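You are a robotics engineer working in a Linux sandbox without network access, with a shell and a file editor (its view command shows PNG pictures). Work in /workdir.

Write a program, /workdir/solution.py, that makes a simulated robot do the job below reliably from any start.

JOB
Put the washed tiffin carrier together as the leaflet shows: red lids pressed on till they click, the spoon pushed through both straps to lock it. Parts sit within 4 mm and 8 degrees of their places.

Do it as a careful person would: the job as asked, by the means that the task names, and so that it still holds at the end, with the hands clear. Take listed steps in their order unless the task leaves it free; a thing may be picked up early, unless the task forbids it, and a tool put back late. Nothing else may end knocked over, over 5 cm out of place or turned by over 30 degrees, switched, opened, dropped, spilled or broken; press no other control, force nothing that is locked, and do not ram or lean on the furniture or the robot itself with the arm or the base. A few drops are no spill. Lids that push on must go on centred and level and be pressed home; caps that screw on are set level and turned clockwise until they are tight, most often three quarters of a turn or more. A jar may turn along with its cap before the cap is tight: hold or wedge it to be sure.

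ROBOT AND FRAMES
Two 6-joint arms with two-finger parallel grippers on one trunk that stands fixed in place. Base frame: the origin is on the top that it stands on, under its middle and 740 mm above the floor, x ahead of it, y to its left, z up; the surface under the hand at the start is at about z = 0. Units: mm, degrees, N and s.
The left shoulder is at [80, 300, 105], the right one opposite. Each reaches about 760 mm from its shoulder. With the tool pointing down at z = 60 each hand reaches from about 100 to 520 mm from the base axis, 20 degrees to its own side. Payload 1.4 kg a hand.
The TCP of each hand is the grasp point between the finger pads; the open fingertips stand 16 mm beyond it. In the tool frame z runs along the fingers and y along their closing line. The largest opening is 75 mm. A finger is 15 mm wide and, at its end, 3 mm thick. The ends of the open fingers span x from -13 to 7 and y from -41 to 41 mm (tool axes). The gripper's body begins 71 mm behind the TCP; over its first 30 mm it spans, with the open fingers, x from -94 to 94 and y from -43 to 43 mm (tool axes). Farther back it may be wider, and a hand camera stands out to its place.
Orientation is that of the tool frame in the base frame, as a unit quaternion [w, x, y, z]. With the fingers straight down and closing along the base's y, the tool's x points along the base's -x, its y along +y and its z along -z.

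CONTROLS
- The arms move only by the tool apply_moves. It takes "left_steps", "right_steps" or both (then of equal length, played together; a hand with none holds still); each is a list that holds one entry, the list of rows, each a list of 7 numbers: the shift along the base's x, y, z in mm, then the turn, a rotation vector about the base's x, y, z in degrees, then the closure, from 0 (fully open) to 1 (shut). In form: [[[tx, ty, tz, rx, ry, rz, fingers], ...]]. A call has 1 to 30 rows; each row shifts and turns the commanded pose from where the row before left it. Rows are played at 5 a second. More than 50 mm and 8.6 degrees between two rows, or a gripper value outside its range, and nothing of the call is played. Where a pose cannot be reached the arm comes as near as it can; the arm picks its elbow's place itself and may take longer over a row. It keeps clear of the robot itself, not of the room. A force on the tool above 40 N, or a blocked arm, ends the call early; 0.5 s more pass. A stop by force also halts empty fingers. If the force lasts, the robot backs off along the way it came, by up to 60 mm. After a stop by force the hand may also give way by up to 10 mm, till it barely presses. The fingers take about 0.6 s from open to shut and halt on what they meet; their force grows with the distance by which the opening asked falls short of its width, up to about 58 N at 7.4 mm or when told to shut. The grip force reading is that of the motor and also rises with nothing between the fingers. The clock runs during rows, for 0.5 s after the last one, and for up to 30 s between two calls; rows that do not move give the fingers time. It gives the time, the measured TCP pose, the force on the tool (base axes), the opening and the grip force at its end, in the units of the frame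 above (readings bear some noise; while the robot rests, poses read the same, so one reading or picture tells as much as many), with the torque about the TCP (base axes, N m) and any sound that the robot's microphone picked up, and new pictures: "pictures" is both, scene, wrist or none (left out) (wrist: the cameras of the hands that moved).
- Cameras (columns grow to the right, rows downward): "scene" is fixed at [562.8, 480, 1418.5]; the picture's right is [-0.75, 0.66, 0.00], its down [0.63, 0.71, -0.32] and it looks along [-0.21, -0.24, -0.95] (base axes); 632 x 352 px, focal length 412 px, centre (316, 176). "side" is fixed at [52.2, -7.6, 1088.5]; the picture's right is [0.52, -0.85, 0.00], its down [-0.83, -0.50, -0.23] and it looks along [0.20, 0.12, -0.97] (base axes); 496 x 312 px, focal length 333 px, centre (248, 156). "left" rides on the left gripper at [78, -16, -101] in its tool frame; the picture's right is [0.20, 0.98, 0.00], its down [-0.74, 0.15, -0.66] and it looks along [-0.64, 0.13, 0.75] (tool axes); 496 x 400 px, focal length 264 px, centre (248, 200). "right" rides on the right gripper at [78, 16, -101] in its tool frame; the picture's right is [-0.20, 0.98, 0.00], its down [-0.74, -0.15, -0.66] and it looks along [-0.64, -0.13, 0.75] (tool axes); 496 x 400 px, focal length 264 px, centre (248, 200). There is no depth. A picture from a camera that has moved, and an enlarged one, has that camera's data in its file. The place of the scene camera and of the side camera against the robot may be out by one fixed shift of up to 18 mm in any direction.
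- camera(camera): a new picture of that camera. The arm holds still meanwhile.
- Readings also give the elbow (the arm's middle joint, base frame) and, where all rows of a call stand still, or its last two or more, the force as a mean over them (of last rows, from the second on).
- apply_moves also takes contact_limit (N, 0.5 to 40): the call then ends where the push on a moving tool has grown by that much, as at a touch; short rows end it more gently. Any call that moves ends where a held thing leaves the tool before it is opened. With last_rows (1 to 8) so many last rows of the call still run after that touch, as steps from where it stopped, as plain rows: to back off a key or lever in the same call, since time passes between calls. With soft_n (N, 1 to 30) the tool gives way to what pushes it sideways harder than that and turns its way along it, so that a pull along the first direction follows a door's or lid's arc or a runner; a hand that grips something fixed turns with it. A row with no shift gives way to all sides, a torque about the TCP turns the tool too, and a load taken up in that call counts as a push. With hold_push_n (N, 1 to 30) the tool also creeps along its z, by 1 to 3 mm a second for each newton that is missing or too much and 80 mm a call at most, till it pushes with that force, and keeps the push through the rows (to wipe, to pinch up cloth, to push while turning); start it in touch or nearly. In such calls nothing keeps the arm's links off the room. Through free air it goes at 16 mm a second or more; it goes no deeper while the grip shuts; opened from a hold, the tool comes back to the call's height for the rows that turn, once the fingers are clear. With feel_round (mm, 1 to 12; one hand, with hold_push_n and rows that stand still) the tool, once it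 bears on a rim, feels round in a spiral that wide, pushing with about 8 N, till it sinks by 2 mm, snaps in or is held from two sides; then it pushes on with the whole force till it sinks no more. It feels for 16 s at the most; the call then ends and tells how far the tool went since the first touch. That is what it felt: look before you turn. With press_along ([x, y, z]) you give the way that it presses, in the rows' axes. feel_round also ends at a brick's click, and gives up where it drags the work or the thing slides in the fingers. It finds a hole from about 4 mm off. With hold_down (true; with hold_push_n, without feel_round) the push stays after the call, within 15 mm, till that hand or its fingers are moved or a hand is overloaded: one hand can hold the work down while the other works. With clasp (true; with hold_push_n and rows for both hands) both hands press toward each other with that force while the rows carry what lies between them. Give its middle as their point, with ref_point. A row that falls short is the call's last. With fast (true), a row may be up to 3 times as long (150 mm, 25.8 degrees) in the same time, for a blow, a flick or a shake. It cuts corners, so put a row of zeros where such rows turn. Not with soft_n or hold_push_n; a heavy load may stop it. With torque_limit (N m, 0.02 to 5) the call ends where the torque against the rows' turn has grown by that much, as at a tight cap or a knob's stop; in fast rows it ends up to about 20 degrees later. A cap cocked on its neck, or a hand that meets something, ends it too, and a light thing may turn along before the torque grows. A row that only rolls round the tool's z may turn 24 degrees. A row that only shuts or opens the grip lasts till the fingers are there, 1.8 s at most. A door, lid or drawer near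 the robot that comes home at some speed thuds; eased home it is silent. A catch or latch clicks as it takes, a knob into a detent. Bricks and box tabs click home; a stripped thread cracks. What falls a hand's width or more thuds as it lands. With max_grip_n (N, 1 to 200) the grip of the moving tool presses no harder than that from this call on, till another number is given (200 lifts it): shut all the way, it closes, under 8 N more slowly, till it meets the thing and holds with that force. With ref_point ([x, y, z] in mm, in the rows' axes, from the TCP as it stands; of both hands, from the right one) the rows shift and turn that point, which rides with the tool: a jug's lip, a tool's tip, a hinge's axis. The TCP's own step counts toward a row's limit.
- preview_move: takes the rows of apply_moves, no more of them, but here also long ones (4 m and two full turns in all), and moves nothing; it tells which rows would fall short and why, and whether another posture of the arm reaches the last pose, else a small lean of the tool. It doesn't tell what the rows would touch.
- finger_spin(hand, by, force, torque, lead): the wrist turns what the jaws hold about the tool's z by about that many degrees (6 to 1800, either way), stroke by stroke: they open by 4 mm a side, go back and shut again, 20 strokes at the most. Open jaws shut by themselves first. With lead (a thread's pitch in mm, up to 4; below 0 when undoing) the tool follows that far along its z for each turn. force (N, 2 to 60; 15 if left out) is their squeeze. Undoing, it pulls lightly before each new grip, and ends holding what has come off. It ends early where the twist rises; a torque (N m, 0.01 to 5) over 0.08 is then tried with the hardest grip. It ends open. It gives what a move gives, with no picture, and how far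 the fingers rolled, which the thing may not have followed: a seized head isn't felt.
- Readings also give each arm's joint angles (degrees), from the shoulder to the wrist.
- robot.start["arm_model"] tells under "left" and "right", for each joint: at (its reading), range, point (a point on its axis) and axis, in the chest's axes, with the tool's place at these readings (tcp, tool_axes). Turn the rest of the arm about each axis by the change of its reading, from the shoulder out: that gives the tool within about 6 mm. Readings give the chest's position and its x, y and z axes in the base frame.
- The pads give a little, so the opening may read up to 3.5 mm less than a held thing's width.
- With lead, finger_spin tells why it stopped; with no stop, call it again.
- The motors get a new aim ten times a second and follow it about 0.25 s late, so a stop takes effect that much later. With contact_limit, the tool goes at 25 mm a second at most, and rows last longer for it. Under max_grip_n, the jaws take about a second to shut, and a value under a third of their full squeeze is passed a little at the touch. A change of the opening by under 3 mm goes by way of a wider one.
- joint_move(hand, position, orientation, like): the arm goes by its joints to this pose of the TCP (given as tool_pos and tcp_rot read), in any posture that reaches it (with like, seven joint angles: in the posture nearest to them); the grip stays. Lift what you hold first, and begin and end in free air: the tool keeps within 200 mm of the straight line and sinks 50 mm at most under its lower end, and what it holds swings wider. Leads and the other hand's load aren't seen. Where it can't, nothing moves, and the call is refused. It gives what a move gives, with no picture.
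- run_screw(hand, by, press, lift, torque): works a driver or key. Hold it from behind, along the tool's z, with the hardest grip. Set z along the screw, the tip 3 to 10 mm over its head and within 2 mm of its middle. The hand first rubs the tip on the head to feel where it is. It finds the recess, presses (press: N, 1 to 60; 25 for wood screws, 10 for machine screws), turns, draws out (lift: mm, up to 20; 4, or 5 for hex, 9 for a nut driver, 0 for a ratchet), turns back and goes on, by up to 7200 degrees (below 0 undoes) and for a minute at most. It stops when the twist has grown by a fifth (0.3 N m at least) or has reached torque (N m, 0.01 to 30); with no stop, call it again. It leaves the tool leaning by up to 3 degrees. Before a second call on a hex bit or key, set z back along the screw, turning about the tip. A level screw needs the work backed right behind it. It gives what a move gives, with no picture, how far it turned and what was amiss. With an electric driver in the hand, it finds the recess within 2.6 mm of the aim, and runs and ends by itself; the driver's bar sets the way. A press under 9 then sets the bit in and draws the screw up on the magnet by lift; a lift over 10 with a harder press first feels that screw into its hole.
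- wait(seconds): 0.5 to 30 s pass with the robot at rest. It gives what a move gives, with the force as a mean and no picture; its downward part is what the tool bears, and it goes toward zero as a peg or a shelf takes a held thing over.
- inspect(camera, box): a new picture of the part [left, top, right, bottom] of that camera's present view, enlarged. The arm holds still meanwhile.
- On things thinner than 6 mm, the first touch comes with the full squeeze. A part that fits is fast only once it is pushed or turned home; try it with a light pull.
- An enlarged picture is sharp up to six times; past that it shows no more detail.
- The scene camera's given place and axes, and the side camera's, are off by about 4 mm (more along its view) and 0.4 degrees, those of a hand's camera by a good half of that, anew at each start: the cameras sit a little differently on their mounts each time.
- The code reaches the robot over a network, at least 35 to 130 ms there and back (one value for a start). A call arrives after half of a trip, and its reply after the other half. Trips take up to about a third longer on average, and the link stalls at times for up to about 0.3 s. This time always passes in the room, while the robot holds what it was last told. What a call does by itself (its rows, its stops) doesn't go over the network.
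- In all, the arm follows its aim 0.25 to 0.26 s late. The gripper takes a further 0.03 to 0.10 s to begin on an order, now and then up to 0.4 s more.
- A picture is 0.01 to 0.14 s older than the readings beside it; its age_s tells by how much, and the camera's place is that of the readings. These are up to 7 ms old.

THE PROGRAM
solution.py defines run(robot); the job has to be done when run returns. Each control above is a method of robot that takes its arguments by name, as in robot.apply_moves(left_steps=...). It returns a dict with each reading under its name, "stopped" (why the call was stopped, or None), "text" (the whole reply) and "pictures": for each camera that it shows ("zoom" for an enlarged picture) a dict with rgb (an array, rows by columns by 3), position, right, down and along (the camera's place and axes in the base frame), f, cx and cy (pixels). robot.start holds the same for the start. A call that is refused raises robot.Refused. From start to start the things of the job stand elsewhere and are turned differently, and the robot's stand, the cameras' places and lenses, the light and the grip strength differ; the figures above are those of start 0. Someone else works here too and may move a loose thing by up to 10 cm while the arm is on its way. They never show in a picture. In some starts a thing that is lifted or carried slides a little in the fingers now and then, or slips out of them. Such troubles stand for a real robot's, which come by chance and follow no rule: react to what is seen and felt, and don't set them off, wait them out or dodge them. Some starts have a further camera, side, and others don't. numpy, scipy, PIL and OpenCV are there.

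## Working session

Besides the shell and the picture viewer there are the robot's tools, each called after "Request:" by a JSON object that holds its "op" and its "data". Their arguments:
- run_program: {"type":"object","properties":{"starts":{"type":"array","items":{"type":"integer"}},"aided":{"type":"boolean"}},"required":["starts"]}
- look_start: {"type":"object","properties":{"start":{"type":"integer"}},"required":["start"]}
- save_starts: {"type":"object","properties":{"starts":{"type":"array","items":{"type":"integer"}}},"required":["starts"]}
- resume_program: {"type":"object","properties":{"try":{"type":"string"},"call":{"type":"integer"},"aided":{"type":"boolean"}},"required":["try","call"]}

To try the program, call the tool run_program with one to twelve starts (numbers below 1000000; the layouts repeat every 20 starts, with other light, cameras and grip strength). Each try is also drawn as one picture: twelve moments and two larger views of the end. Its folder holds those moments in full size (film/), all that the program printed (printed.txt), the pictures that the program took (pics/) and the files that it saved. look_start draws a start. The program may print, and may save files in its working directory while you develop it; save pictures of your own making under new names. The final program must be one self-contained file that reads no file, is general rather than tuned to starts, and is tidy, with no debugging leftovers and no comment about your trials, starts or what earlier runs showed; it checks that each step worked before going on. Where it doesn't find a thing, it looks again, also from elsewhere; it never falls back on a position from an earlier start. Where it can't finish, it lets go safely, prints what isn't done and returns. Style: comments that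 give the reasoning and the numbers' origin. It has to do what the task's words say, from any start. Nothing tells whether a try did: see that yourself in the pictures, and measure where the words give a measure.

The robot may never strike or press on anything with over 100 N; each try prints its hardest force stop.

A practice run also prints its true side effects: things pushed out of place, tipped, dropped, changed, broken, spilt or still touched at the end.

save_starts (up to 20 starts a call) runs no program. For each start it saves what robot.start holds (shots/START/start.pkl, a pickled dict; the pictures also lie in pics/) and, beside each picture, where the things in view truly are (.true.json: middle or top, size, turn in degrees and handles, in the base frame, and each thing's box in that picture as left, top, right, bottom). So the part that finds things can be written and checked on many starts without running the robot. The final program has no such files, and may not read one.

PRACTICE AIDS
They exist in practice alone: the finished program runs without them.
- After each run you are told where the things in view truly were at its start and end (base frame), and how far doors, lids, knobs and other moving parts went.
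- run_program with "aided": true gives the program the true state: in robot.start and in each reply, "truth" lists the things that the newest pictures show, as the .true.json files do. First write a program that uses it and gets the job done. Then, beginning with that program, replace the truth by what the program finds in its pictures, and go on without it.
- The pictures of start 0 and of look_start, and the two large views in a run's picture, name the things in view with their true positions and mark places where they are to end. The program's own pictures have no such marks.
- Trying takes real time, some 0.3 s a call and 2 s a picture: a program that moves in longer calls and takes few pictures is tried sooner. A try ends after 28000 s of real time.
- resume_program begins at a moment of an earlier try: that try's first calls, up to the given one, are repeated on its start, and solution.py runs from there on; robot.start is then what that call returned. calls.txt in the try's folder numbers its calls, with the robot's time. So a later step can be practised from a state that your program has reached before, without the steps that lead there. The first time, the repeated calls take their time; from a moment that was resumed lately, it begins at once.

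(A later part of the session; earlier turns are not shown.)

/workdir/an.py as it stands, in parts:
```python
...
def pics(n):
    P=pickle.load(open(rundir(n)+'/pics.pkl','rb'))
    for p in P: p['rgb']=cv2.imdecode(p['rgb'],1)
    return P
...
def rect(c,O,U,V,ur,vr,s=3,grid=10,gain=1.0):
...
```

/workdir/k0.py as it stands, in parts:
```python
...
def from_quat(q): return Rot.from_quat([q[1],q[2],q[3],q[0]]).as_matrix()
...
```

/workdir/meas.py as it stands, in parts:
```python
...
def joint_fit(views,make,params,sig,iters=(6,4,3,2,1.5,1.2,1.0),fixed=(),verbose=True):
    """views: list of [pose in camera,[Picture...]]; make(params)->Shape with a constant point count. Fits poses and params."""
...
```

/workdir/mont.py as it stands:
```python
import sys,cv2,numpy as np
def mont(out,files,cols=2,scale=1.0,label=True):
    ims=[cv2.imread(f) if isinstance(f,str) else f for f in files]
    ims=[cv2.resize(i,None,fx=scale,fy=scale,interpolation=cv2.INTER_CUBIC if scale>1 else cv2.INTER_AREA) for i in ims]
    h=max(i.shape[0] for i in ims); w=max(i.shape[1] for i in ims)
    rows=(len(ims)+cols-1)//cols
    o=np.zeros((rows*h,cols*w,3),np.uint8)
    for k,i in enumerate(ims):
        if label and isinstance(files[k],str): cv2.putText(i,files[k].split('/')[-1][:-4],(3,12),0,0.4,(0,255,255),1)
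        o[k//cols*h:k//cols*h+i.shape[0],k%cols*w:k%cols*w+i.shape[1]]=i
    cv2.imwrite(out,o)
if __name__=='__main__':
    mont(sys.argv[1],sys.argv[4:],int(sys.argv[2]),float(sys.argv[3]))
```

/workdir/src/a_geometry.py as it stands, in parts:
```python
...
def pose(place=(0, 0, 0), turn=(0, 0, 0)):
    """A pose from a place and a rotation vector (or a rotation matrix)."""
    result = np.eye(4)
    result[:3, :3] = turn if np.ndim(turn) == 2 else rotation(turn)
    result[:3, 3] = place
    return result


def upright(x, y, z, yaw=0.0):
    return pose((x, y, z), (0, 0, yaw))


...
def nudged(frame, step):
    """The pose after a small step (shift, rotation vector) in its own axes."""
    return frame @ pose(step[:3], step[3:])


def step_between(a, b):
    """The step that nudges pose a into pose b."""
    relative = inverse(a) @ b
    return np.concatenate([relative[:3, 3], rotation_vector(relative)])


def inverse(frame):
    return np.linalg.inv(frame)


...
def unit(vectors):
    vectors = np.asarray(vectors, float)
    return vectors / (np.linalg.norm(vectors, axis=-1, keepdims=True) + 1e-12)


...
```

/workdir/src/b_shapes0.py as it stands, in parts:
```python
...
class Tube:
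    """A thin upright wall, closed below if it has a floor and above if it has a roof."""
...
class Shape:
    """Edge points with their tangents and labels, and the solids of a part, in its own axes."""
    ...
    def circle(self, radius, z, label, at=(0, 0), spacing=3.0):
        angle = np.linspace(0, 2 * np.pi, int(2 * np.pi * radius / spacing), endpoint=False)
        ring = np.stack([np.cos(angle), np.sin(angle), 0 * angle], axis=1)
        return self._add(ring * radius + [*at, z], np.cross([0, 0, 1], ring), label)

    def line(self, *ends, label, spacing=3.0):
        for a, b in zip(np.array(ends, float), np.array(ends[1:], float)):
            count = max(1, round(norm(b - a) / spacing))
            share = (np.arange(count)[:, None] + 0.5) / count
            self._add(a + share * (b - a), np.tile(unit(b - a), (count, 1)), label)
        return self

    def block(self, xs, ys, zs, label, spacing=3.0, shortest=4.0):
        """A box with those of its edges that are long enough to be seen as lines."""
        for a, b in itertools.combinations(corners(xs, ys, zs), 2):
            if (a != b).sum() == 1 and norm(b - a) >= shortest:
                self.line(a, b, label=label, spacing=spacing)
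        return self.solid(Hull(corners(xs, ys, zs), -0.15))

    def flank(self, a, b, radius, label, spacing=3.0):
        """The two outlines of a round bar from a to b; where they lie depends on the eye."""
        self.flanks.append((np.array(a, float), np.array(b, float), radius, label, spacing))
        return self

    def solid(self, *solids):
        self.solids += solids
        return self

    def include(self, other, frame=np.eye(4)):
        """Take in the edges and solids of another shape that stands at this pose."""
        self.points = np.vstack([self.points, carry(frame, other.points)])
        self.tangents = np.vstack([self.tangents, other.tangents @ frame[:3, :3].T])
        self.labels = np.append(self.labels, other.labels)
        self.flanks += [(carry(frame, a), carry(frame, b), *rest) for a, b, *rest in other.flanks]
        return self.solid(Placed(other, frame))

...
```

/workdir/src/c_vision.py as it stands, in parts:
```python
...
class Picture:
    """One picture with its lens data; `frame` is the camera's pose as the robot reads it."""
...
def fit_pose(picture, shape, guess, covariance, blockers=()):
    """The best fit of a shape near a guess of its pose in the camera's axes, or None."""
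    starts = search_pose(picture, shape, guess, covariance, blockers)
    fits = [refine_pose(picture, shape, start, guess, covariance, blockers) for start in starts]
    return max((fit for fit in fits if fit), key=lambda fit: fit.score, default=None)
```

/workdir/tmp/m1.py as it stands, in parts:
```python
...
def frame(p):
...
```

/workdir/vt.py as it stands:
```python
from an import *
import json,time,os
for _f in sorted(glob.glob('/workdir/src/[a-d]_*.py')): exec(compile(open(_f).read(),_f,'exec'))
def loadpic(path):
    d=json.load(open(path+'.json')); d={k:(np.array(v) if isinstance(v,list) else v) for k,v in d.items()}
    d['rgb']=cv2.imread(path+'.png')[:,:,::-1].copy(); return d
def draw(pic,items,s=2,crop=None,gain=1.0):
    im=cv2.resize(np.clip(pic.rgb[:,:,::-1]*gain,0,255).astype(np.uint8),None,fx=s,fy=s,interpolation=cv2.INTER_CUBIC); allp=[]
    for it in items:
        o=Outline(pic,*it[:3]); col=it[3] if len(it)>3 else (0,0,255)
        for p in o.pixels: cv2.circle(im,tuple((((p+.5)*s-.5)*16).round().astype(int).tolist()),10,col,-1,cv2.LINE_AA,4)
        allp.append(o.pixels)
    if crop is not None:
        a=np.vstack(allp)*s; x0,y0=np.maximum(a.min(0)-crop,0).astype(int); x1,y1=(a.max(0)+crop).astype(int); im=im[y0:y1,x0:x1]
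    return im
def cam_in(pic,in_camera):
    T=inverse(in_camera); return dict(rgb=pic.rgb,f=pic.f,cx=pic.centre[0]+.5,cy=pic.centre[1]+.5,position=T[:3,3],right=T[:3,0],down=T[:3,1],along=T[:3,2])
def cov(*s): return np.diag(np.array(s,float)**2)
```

View /workdir/tmp/b.png

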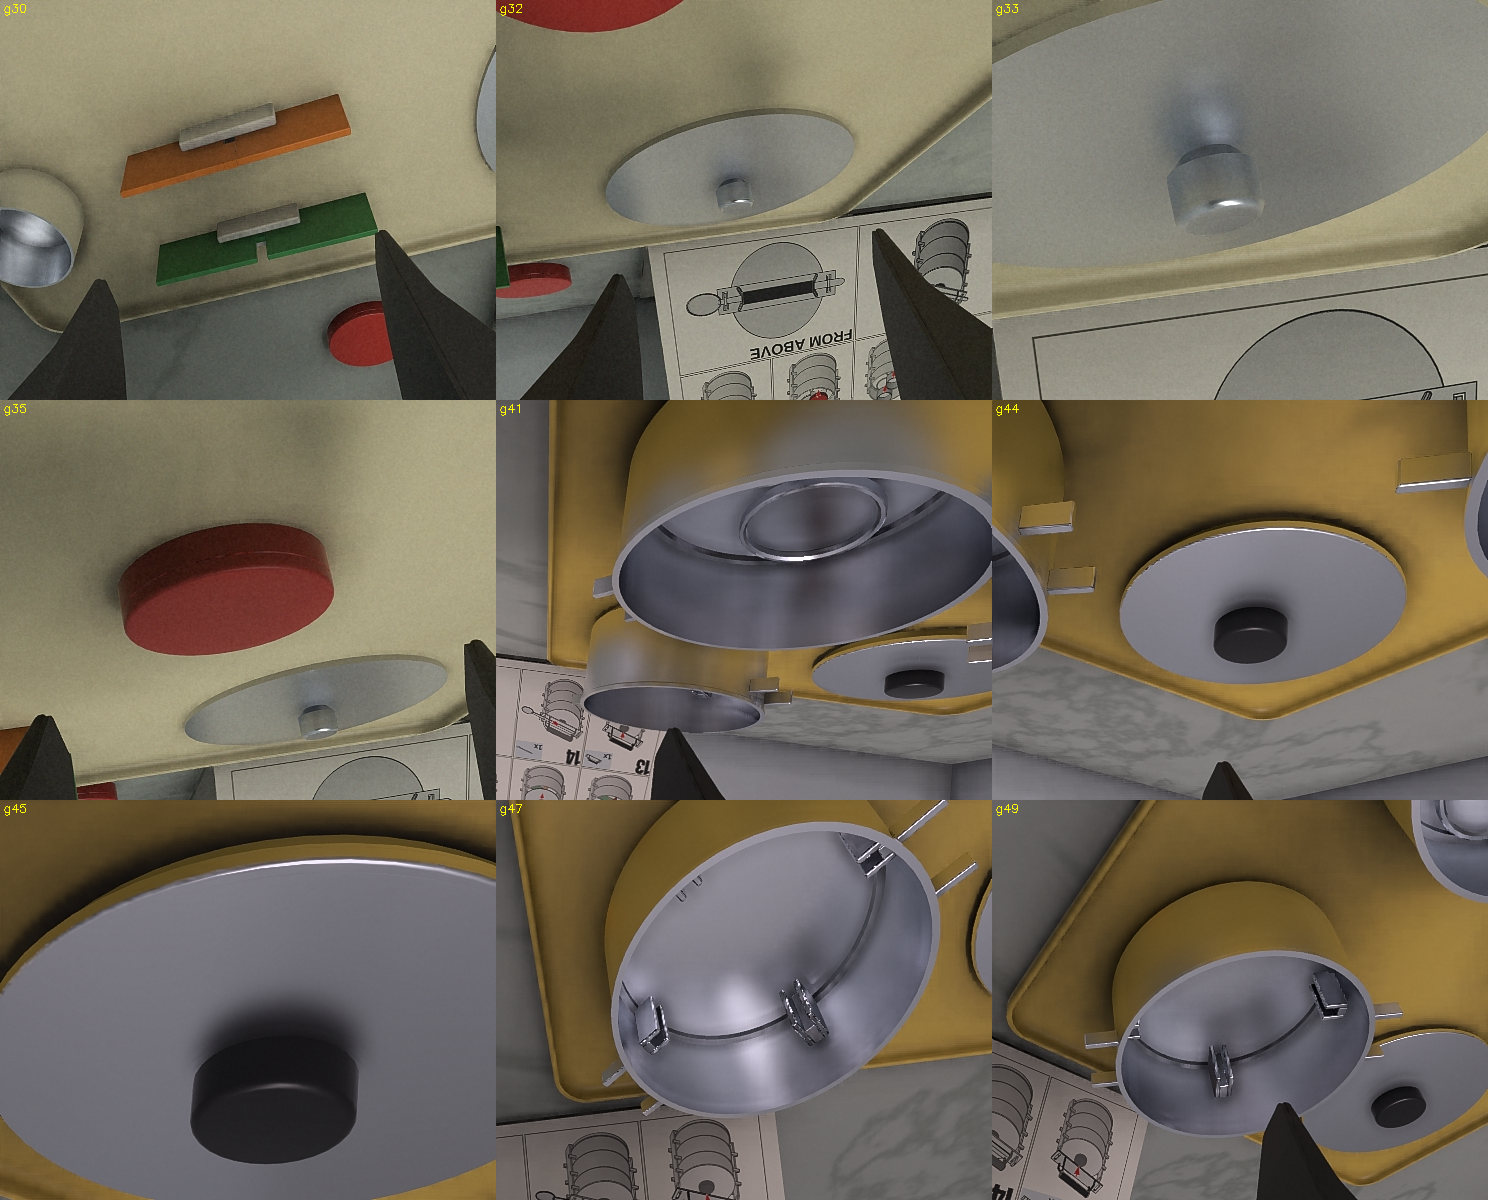

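```bash
cd /workdir && cat > tmp/m3.py <<'EOF'
import sys; sys.path.insert(0,'/workdir')
from meas import *
P=[Picture(p) for p in pics(6)]
ims=[]
def C(s,r,z,l,n=60,at=(0,0)): return s.circle(r,z,l,spacing=2*np.pi*r/(n+.5),at=at)
def do(make,p,W,groups,fixed=(),sig=1,c=(10,10,10,3,3,3),show=True):
    views=[]
    for grp in groups:
        f=fit_pose(P[grp[0]],make(p),inverse(P[grp[0]].frame)@W,cov(*c)); print(round(f.support,2),step_between(inverse(P[grp[0]].frame)@W,f.in_camera))
        views.append([f.in_camera,[P[i] for i in grp]])
    p=joint_fit(views,make,p,sig,iters=(2,1.5,1.2,1,.7,.7,.5),fixed=fixed)
    if show: ims.extend(draw(pic,[(make(p),T)],1) for T,ps in views for pic in ps if pic.f>300)
    return views
def flat(p):
    s=Shape(); C(s,55.5,p['t'],'a',120); C(s,55.5,0,'a',120); C(s,p['r'],p['k1'],'k',30); C(s,p['r'],p['k0'],'k',30)
    return s.flank((0,0,4),(0,0,12),p['r'],'k',1).solid(Tube(55.2,0,p['t']-.2,roof=True),Tube(p['r']-.3,p['k0'],p['k1']-.1,roof=True))
v=do(flat,dict(t=2,r=7,k1=12.5,k0=3.5),upright(468,-25,4),[[32,31,33]])
d=unit(inverse(v[0][0])[:3,3]*[1,1,0]); ims.append(rect(cam_in(P[33],v[0][0]),(0,0,0),np.cross(UP,d),(0,0,-1),(-16,16),(-20,6),15,2))
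def knob(p):
    s=Shape(); C(s,60.5,p['t'],'a',120); C(s,60.5,p['b'],'a',120); C(s,p['r'],p['k1'],'k',40); C(s,p['r'],p['k0'],'k',40)
    return s.flank((0,0,9),(0,0,19),p['r'],'k',1).solid(Tube(60.2,p['b'],p['t']-.2,roof=True),Tube(p['r']-.3,p['k0'],p['k1']-.1,roof=True))
v=do(knob,dict(t=8,b=5,r=14,k1=20,k0=9),upright(450,490,4),[[44,43,45],[49]],fixed=('t',))
def div(p):
    s=Shape().block((-52,52),(-1.5,1.5),(0,28),'a',shortest=2).include(Shape().block((-46,46),(-1.5,1.5),(0,28),'a'),upright(0,-50,0))
    return s
v=do(div,dict(),upright(495,-180,4,-90),[[28,27],[30,29]])
ims.append(rect(cam_in(P[28],v[0][0]),(0,-51.5,0),(1,0,0),(0,0,-1),(-52,52),(-40,20),4.7,5))
ims.append(rect(cam_in(P[30],v[1][0]),(0,-1.5,0),(1,0,0),(0,0,-1),(-26,26),(-32,8),9.4,2))
ims.append(rect(cam_in(P[30],v[1][0]),(0,-50,10),(1,0,0),(0,-1,0),(-26,26),(-20,20),9.4,2))
mont('tmp/a.png',ims,4,.9)
EOF
python3 tmp/m3.py
```

```text
0.83 [ 7.19 -2.29 -5.55 -3.3   0.43  0.  ]
{'t': (2.25, 0.06), 'r': (7.67, 0.06), 'k1': (13.57, 0.07), 'k0': (5.04, 0.08)} [0.78, 0.74, 0.77]
0.79 [ 1.9   9.04 14.21  2.57 -1.35 -0.  ]
0.63 [ 9.75 -1.76  9.25  0.06 -1.91 -0.  ]
{'b': (5.01, 0.05), 'r': (15.61, 0.04), 'k1': (19.54, 0.05), 'k0': (9.38, 0.07)} [0.86, 0.81, 0.84, 0.68]
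0.9 [ 0.26  3.85 -7.78 -2.27 -3.02  3.83]
0.88 [-0.76 -0.96 -3.57 -1.95 -0.37  4.39]
{} [0.79, 0.75, 0.79, 0.72]
```

View /workdir/tmp/a.png

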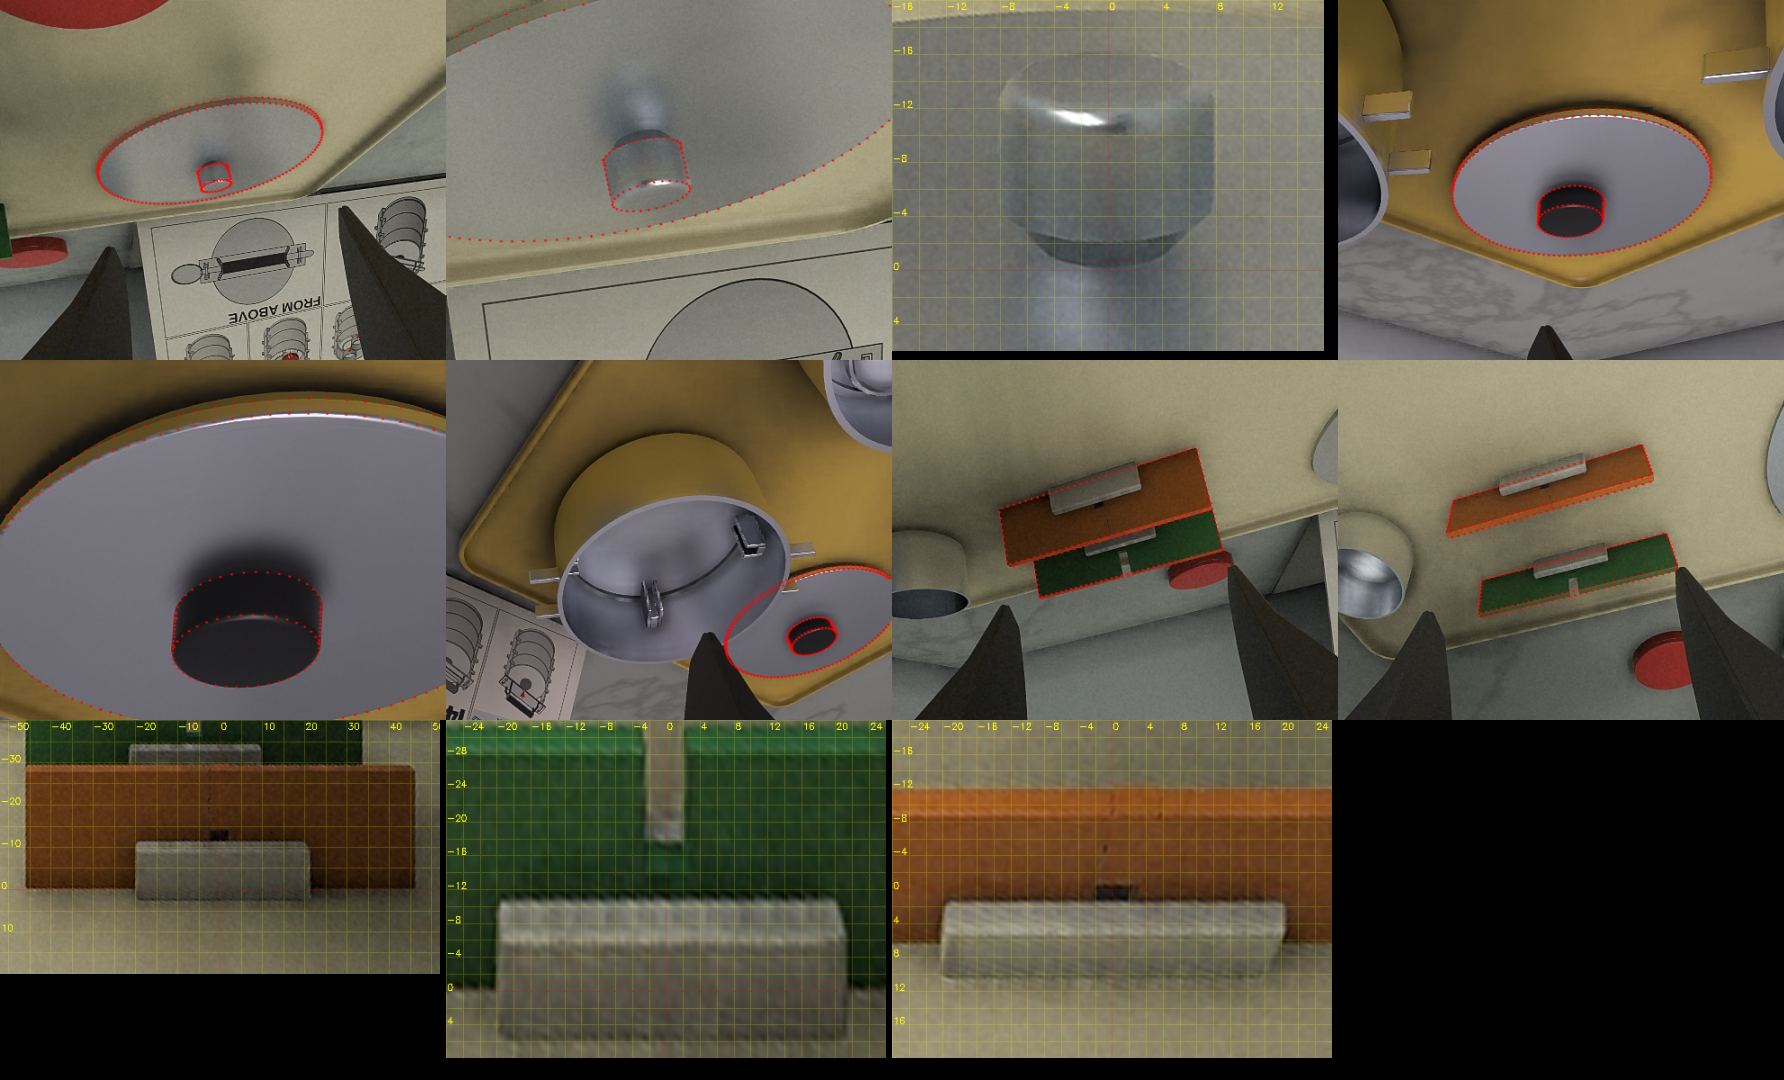

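```bash
cd /workdir
cat > tmp/m4.py <<'EOF'
exec(open('/workdir/tmp/m3.py').read().split('def flat')[0])
def pot(p):
    s=Shape(); C(s,22.5,30,'a',60); C(s,p['ri'],30,'a',60); C(s,p['rb'],p['zb'],'a',60); C(s,p['ri'],p['fl'],'a',60)
    return s.flank((0,0,2),(0,0,29),22.5,'k',2).solid(Tube(22.1,2.5,29.8,floor=True))
v=do(pot,dict(ri=21,rb=22.5,zb=1,fl=2),upright(318,-228,4),[[22,19,20,21],[24,23,26]],c=(8,8,8,2,2,2))
def lid(p):
    s=Shape(); C(s,p['r'],10.5,'a',60); C(s,p['rb'],0,'a',60)
    return s.flank((0,0,1),(0,0,10),26,'k',2).solid(Tube(25.5,0,10.3,roof=True))
v=do(lid,dict(r=25.7,rb=26),upright(337,-80,4),[[35,34]],c=(8,8,8,2,2,2))
d=unit(inverse(v[0][0])[:3,3]*[1,1,0]); ims.append(rect(cam_in(P[35],v[0][0]),(0,0,0),np.cross(UP,d),(0,0,-1),(-30,30),(-24,14),8,2,1.5))
# spoon: use the camera error from the neighbouring fits
def spoon(p):
    s=Shape()
    for sy in (-1,1): s.line((-96,sy*4.7,4),(20,sy*4.7,4),(60,sy*3,4),label='a').line((-96,sy*4.7,4),(-100.5,sy*2,4),label='a',spacing=1)
    a=np.linspace(0,2*np.pi,40); s.line(*np.stack([80.5+20*np.cos(a),13.5*np.sin(a),6+0*a],1),label='b')
    return s
v=do(spoon,{},upright(235,-90,11,-90),[[12,13,14,15]],c=(10,10,10,2,2,3))
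r=[rect(cam_in(P[i],v[0][0]),(0,0,4),(1,0,0),(0,-1,0),ur,(-25,25),9,5) for i,ur in ((15,(-105,-25)),(14,(-25,30)),(13,(30,105)))]
mont('tmp/a.png',ims,4,.9); cv2.imwrite('tmp/b.png',np.hstack(r))
EOF
python3 tmp/m4.py
```

```text
0.83 [-9.35 -9.07  1.49 -2.08  5.71  0.01]
0.84 [-11.06   2.89   2.37  -1.01   4.43   1.17]
{'ri': (21.44, 0.02), 'rb': (22.6, 0.05), 'zb': (1.56, 0.08), 'fl': (2.0, 1.0)} [0.84, 0.68, 0.75, 0.82, 0.74, 0.75, 0.88]
0.92 [ 9.67 -3.11 -5.46 -3.72  1.15 -0.01]
{'r': (25.86, 0.1), 'rb': (25.92, 0.12)} [0.84, 0.85]
0.94 [ 6.83  2.54 -0.57 -1.72 -0.47  4.54]
{} [0.78, 0.83, 0.85, 0.86]
```

View /workdir/tmp/a.png

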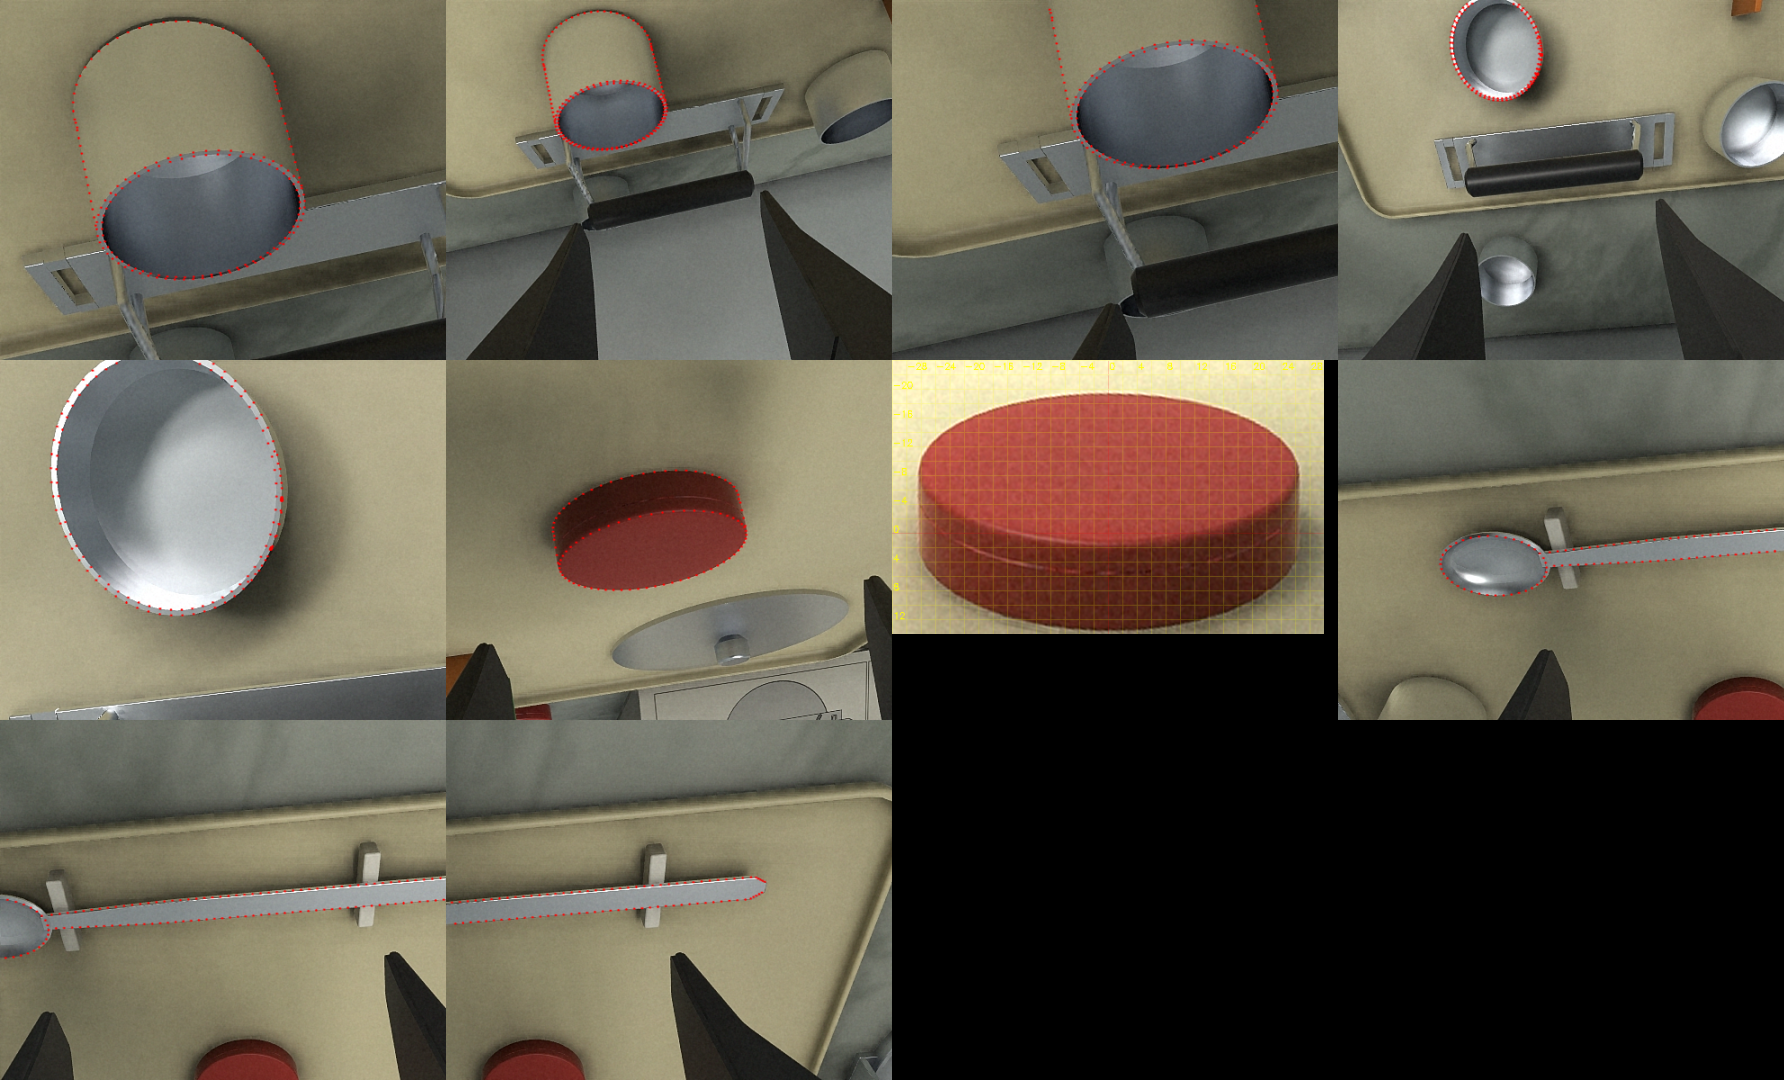

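View /workdir/tmp/b.png

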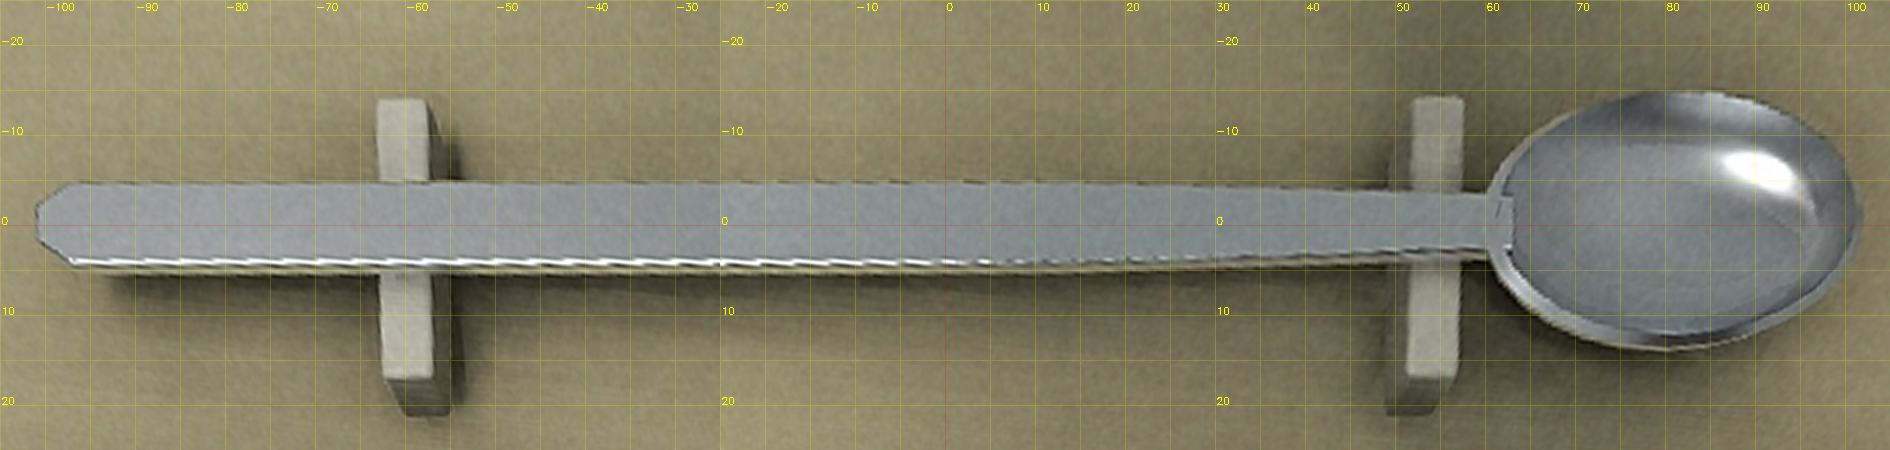

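```bash
cd /workdir
cat > tmp/m5.py <<'EOF'
exec(open('/workdir/tmp/m3.py').read().split('def flat')[0])
im=P[32].rgb[:,:,::-1]
cv2.imwrite('tmp/a.png',cv2.resize(im[200:400,140:400],None,fx=5,fy=5,interpolation=cv2.INTER_CUBIC))
EOF
python3 tmp/m5.py; python3 - <<'EOF'
import sys; sys.path.insert(0,'/workdir')
from an import *
for n in (3,4):
  try:
    P=pics(n); print(n,[(i,p['n'],p['cam'],round(p['f'])) for i,p in enumerate(P)])
  except Exception as e: print(n,e)
EOF
```

```text
3 [Errno 2] No such file or directory: '/workdir/runs/003_start10/pics.pkl'
4 [(0, 124, 'scene', 520), (1, 125, 'side', 952), (2, 127, 'scene', 520), (3, 128, 'side', 952), (4, 130, 'scene', 520), (5, 131, 'side', 952), (6, 133, 'scene', 520), (7, 134, 'side', 952), (8, 136, 'scene', 520), (9, 137, 'side', 952), (10, 139, 'scene', 520), (11, 140, 'side', 960), (12, 142, 'scene', 520), (13, 143, 'side', 952)]
```

View /workdir/tmp/a.png

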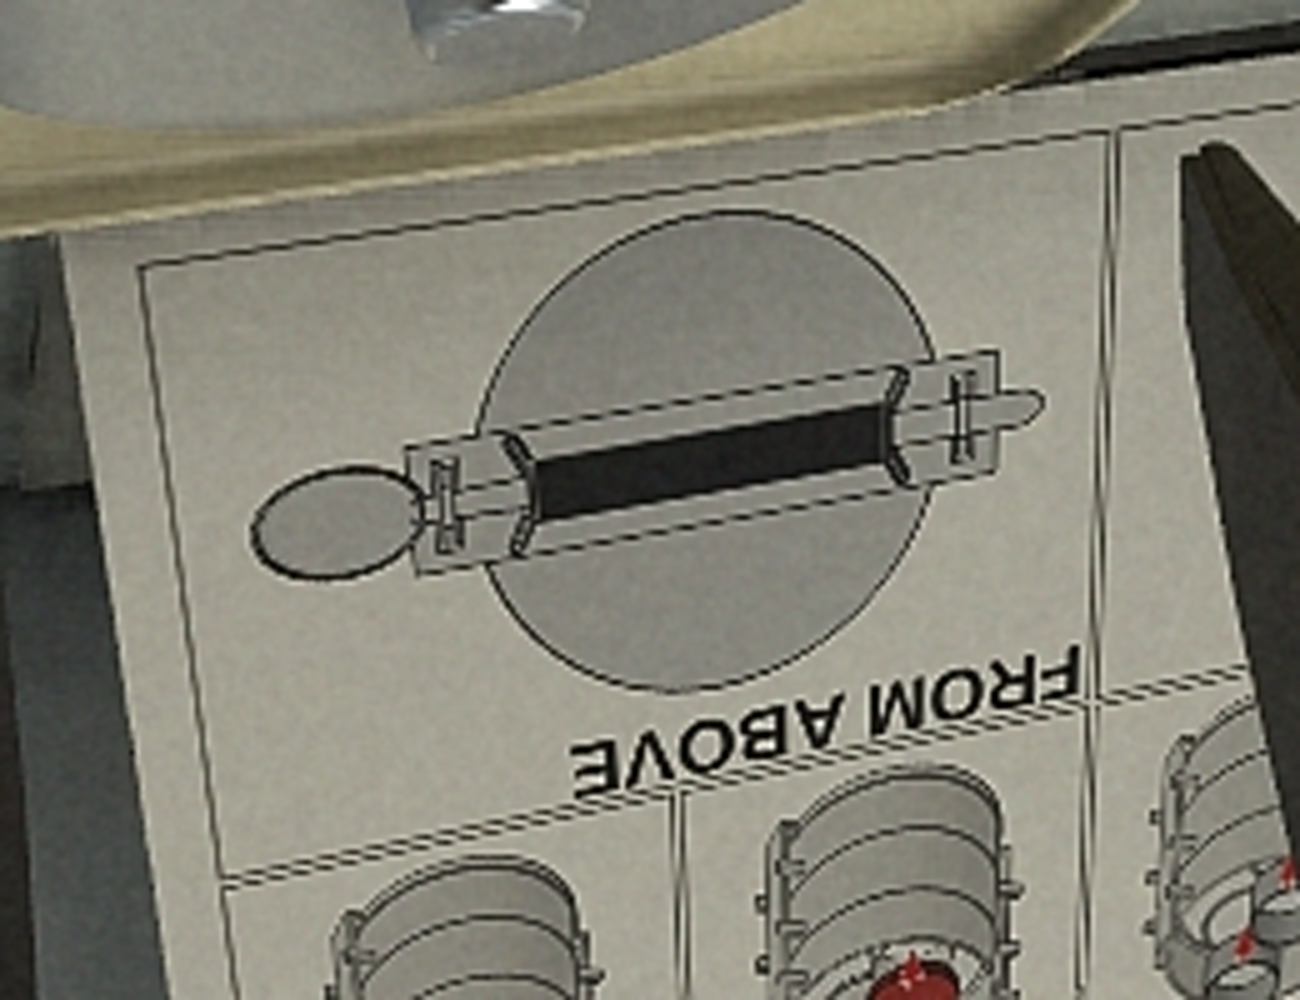

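```bash
cd /workdir && python3 - <<'EOF'
import cv2,numpy as np
src=np.float32([(405,447),(417,575),(997,352),(997,472),(446,506),(963,418),(478,436),(935,359),(486,563),(932,486)])
c=np.sqrt(60.5**2-16**2)
dst=np.float32([(75.5,16),(75.5,-16),(-75.5,16),(-75.5,-16),(66.7,0),(-66.7,0),(c,16),(-c,16),(c,-16),(-c,-16)])
H,_=cv2.findHomography(src,dst)
print(cv2.perspectiveTransform(np.float32([[(1045,405),(251,535),(425,510),*src]]),H).round(1))
EOF
cat > tmp/m6.py <<'EOF'
exec(open('/workdir/tmp/m3.py').read().split('def flat')[0])
def deep(p):
    s=Shape(); H=57
    C(s,60,H,'rim',120); C(s,p['ri'],H,'rim',120); C(s,p['rf'],p['zf'],'floor',100)
    s.solid(Tube(59.6,5,H-.15,floor=False),Tube(p['ri']+.3,2,H-.15,floor=True))
    for sx in (-1,1):
        for sy in (-1,1):
            s.block((sx*58.5,sx*73),(sy*p['p0'],sy*p['p1']),(H-p['pb'],H-p['pt']),'lug',spacing=1.513)
    return s
v=do(deep,dict(ri=57.4,rf=55,zf=3,p0=12.3,p1=14.7,pb=14,pt=6),upright(450,330,4,-50),[[47,46],[49,48]],c=(10,10,10,3,3,3),fixed=('pb','pt','p0','p1'))
pickle.dump([x[0] for x in v],open('tmp/dv.pkl','wb'))
def groove(r0,r1,g,t,z0,z1,yaw):
    s=Shape()
    for sy in (-1,1): s.block((r0,57),(sy*g,sy*(g+t)),(z0,z1),'g',spacing=1,shortest=1)
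    return Shape().include(s,upright(0,0,0,yaw))
G=Shape()
for yaw in (0,180): G.include(groove(45,53,2.3,2,3,37,yaw))
for yaw in (90,270): G.include(groove(39.5,47,2.3,2,3,37,yaw))
big=[]
for i,k in ((47,0),(49,1)):
    big.append(draw(P[i],[(G,v[k][0],[(Tube(58,5,57),v[k][0])])],2,gain=1.3))
mont('tmp/a.png',big+[cv2.resize(P[i].rgb[:,:,::-1],None,fx=2,fy=2,interpolation=cv2.INTER_CUBIC) for i in (47,49)],2,.95)
EOF
python3 tmp/m6.py
```

```text
[[[-8.880e+01 -2.000e-01]
  [ 1.138e+02  1.000e+00]
  [ 7.210e+01 -1.000e-01]
  [ 7.570e+01  1.610e+01]
  [ 7.540e+01 -1.590e+01]
  [-7.530e+01  1.560e+01]
  [-7.590e+01 -1.570e+01]
  [ 6.700e+01  0.000e+00]
  [-6.640e+01  1.000e-01]
  [ 5.800e+01  1.580e+01]
  [-5.870e+01  1.640e+01]
  [ 5.830e+01 -1.600e+01]
  [-5.810e+01 -1.640e+01]]]
0.87 [ 4.89  9.03  7.44  1.86 -0.38 -1.11]
0.85 [ 5.75  3.93  6.41  1.53 -0.61 -1.54]
{'ri': (57.39, 0.04), 'rf': (55.23, 0.21), 'zf': (2.0, 0.33)} [0.78, 0.65, 0.76, 0.69]
```

View /workdir/tmp/a.png

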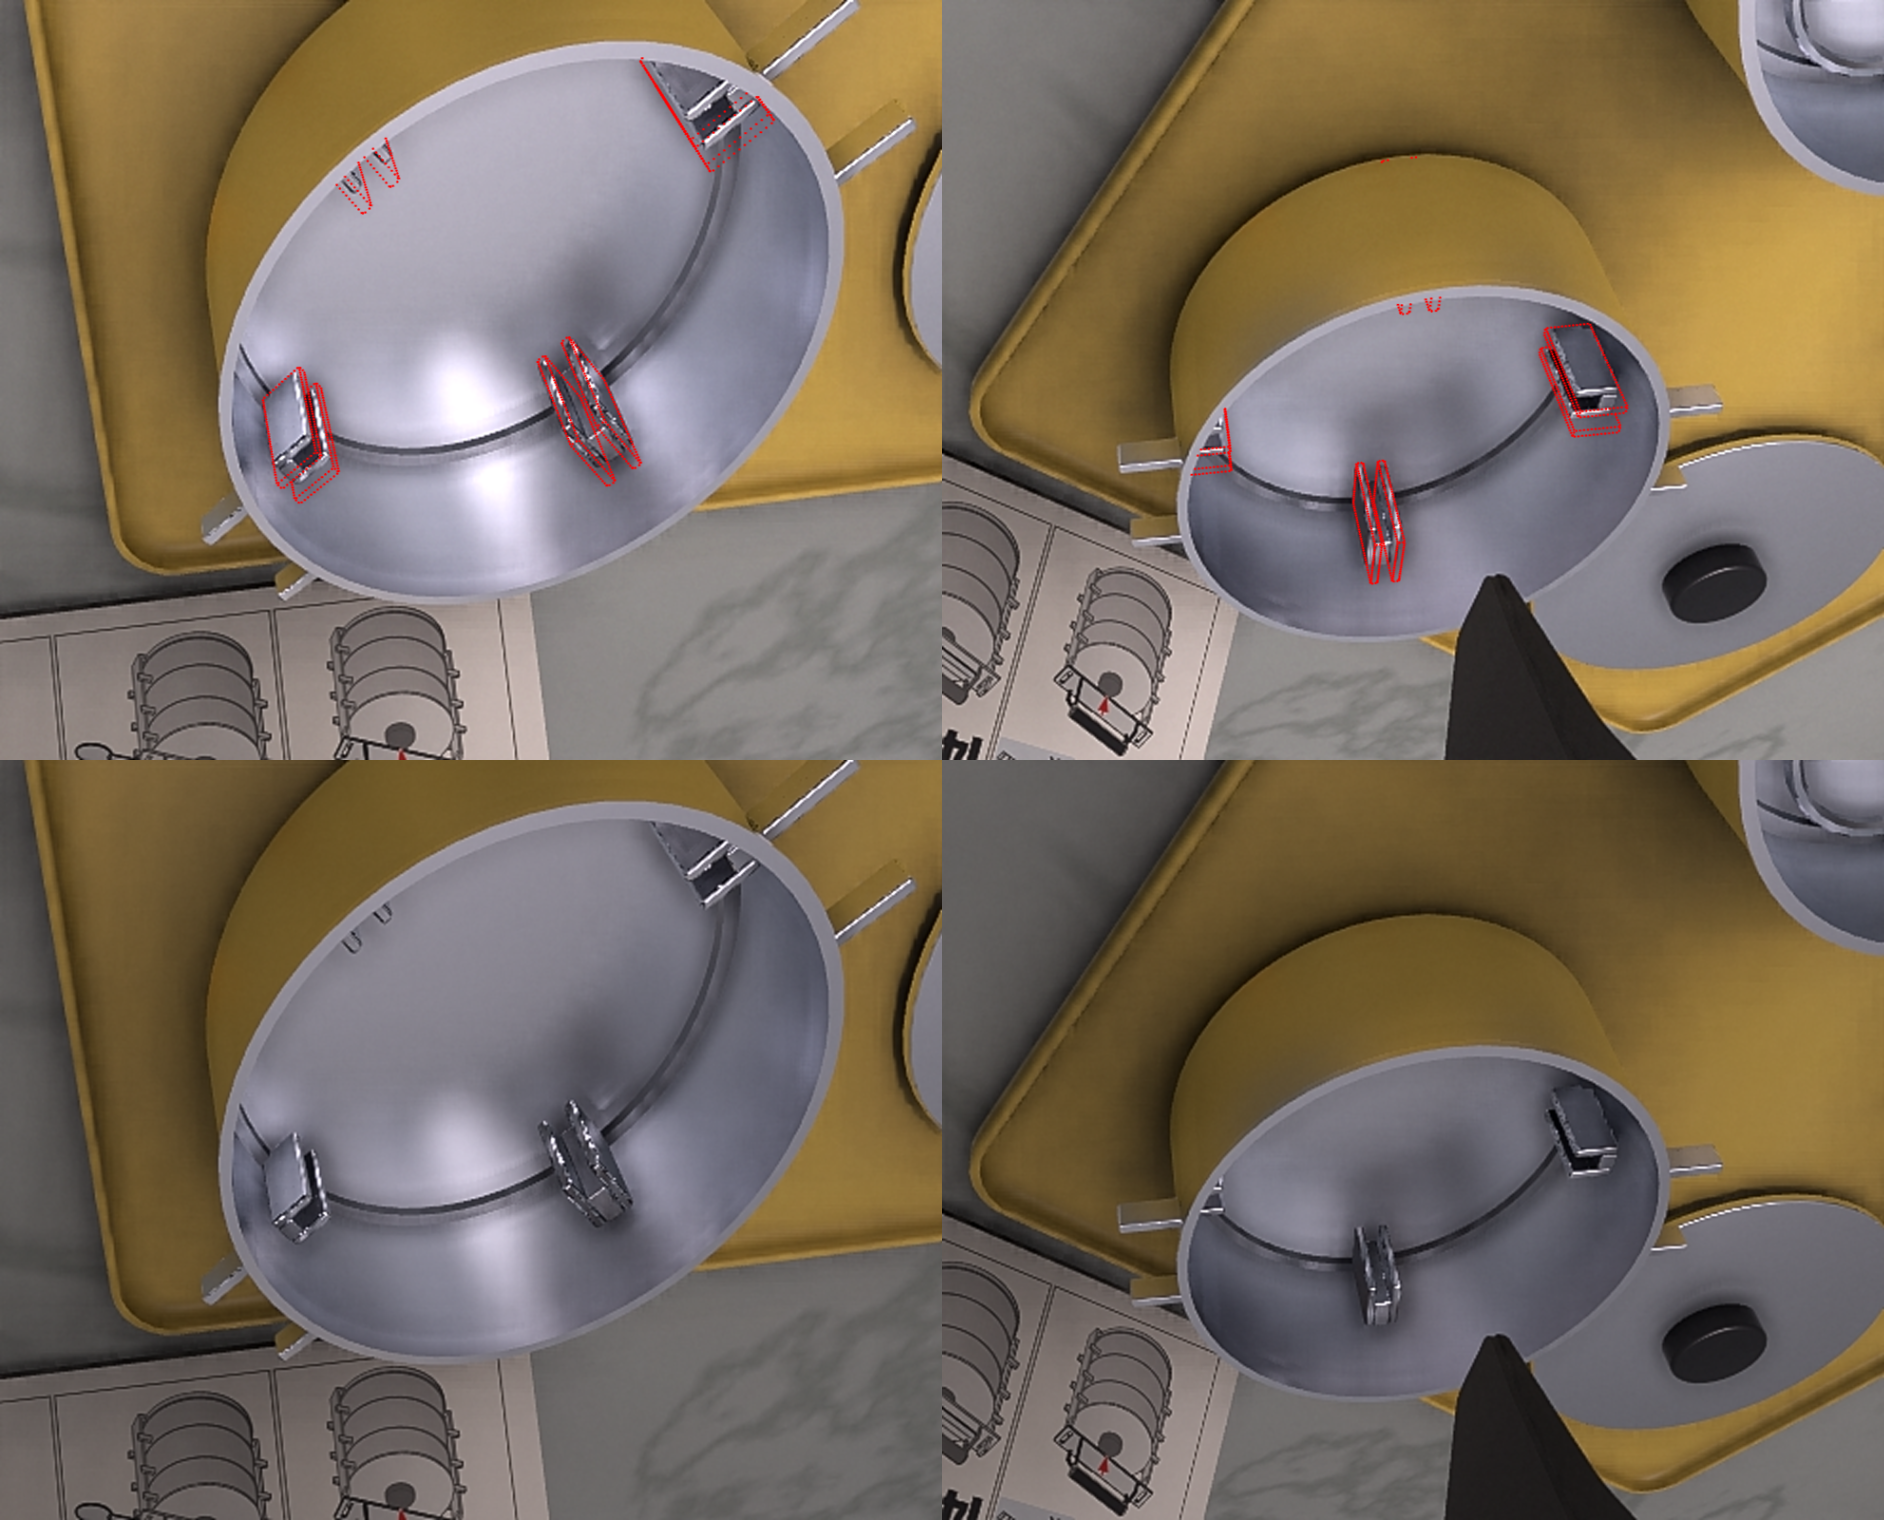

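```bash
cd /workdir
cat > tmp/f1.py <<'EOF'
import sys; sys.path.insert(0,'/workdir')
from meas import *
def tool_of(r,h): return pose(r[h+'_tool_pos'],from_quat(r[h+'_tcp_rot']))
ims=[]
for h in ('left','right'):
    M=[]
    for st in range(20):
        S=pickle.load(open(f'shots/{st}/start.pkl','rb')); p=Picture(S['pictures'][h]); M.append(inverse(tool_of(S,h))@p.frame)
    m=np.array([step_between(M[0],x) for x in M]); M0=nudged(M[0],m.mean(0)); print(h,M0.round(4).tolist(),m.std(0), S[h+'_grip_width'], S[h+'_tool_pos'], p.frame[:3,3])
    for st in (13,6):
        S=pickle.load(open(f'shots/{st}/start.pkl','rb')); p=Picture(S['pictures'][h])
        ims.append(cv2.resize((255*(p.rgb[120:,:,::-1]/255)**.5).astype(np.uint8),None,fx=1.9,fy=1.9,interpolation=cv2.INTER_CUBIC))
mont('tmp/a.png',ims,2,1)
EOF
python3 tmp/f1.py
```

```text
left [[0.203, -0.7384, -0.6431, 77.7509], [0.9792, 0.1531, 0.1333, -16.5465], [0.0, -0.6568, 0.7541, -100.3654], [0.0, 0.0, 0.0, 1.0]] [1.04 0.7  0.59 0.1  0.06 0.07] 75.0 [399.2, 296.6, 130.2] [319.  281.5 230.2]
right [[-0.2032, -0.7384, -0.643, 78.1315], [0.9791, -0.1538, -0.1328, 16.4113], [-0.0008, -0.6566, 0.7543, -101.7778], [0.0, 0.0, 0.0, 1.0]] [0.54 0.31 0.26 0.08 0.06 0.08] 75.0 [399.4, -297.5, 130.6] [ 320.1 -283.6  232.2]
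```

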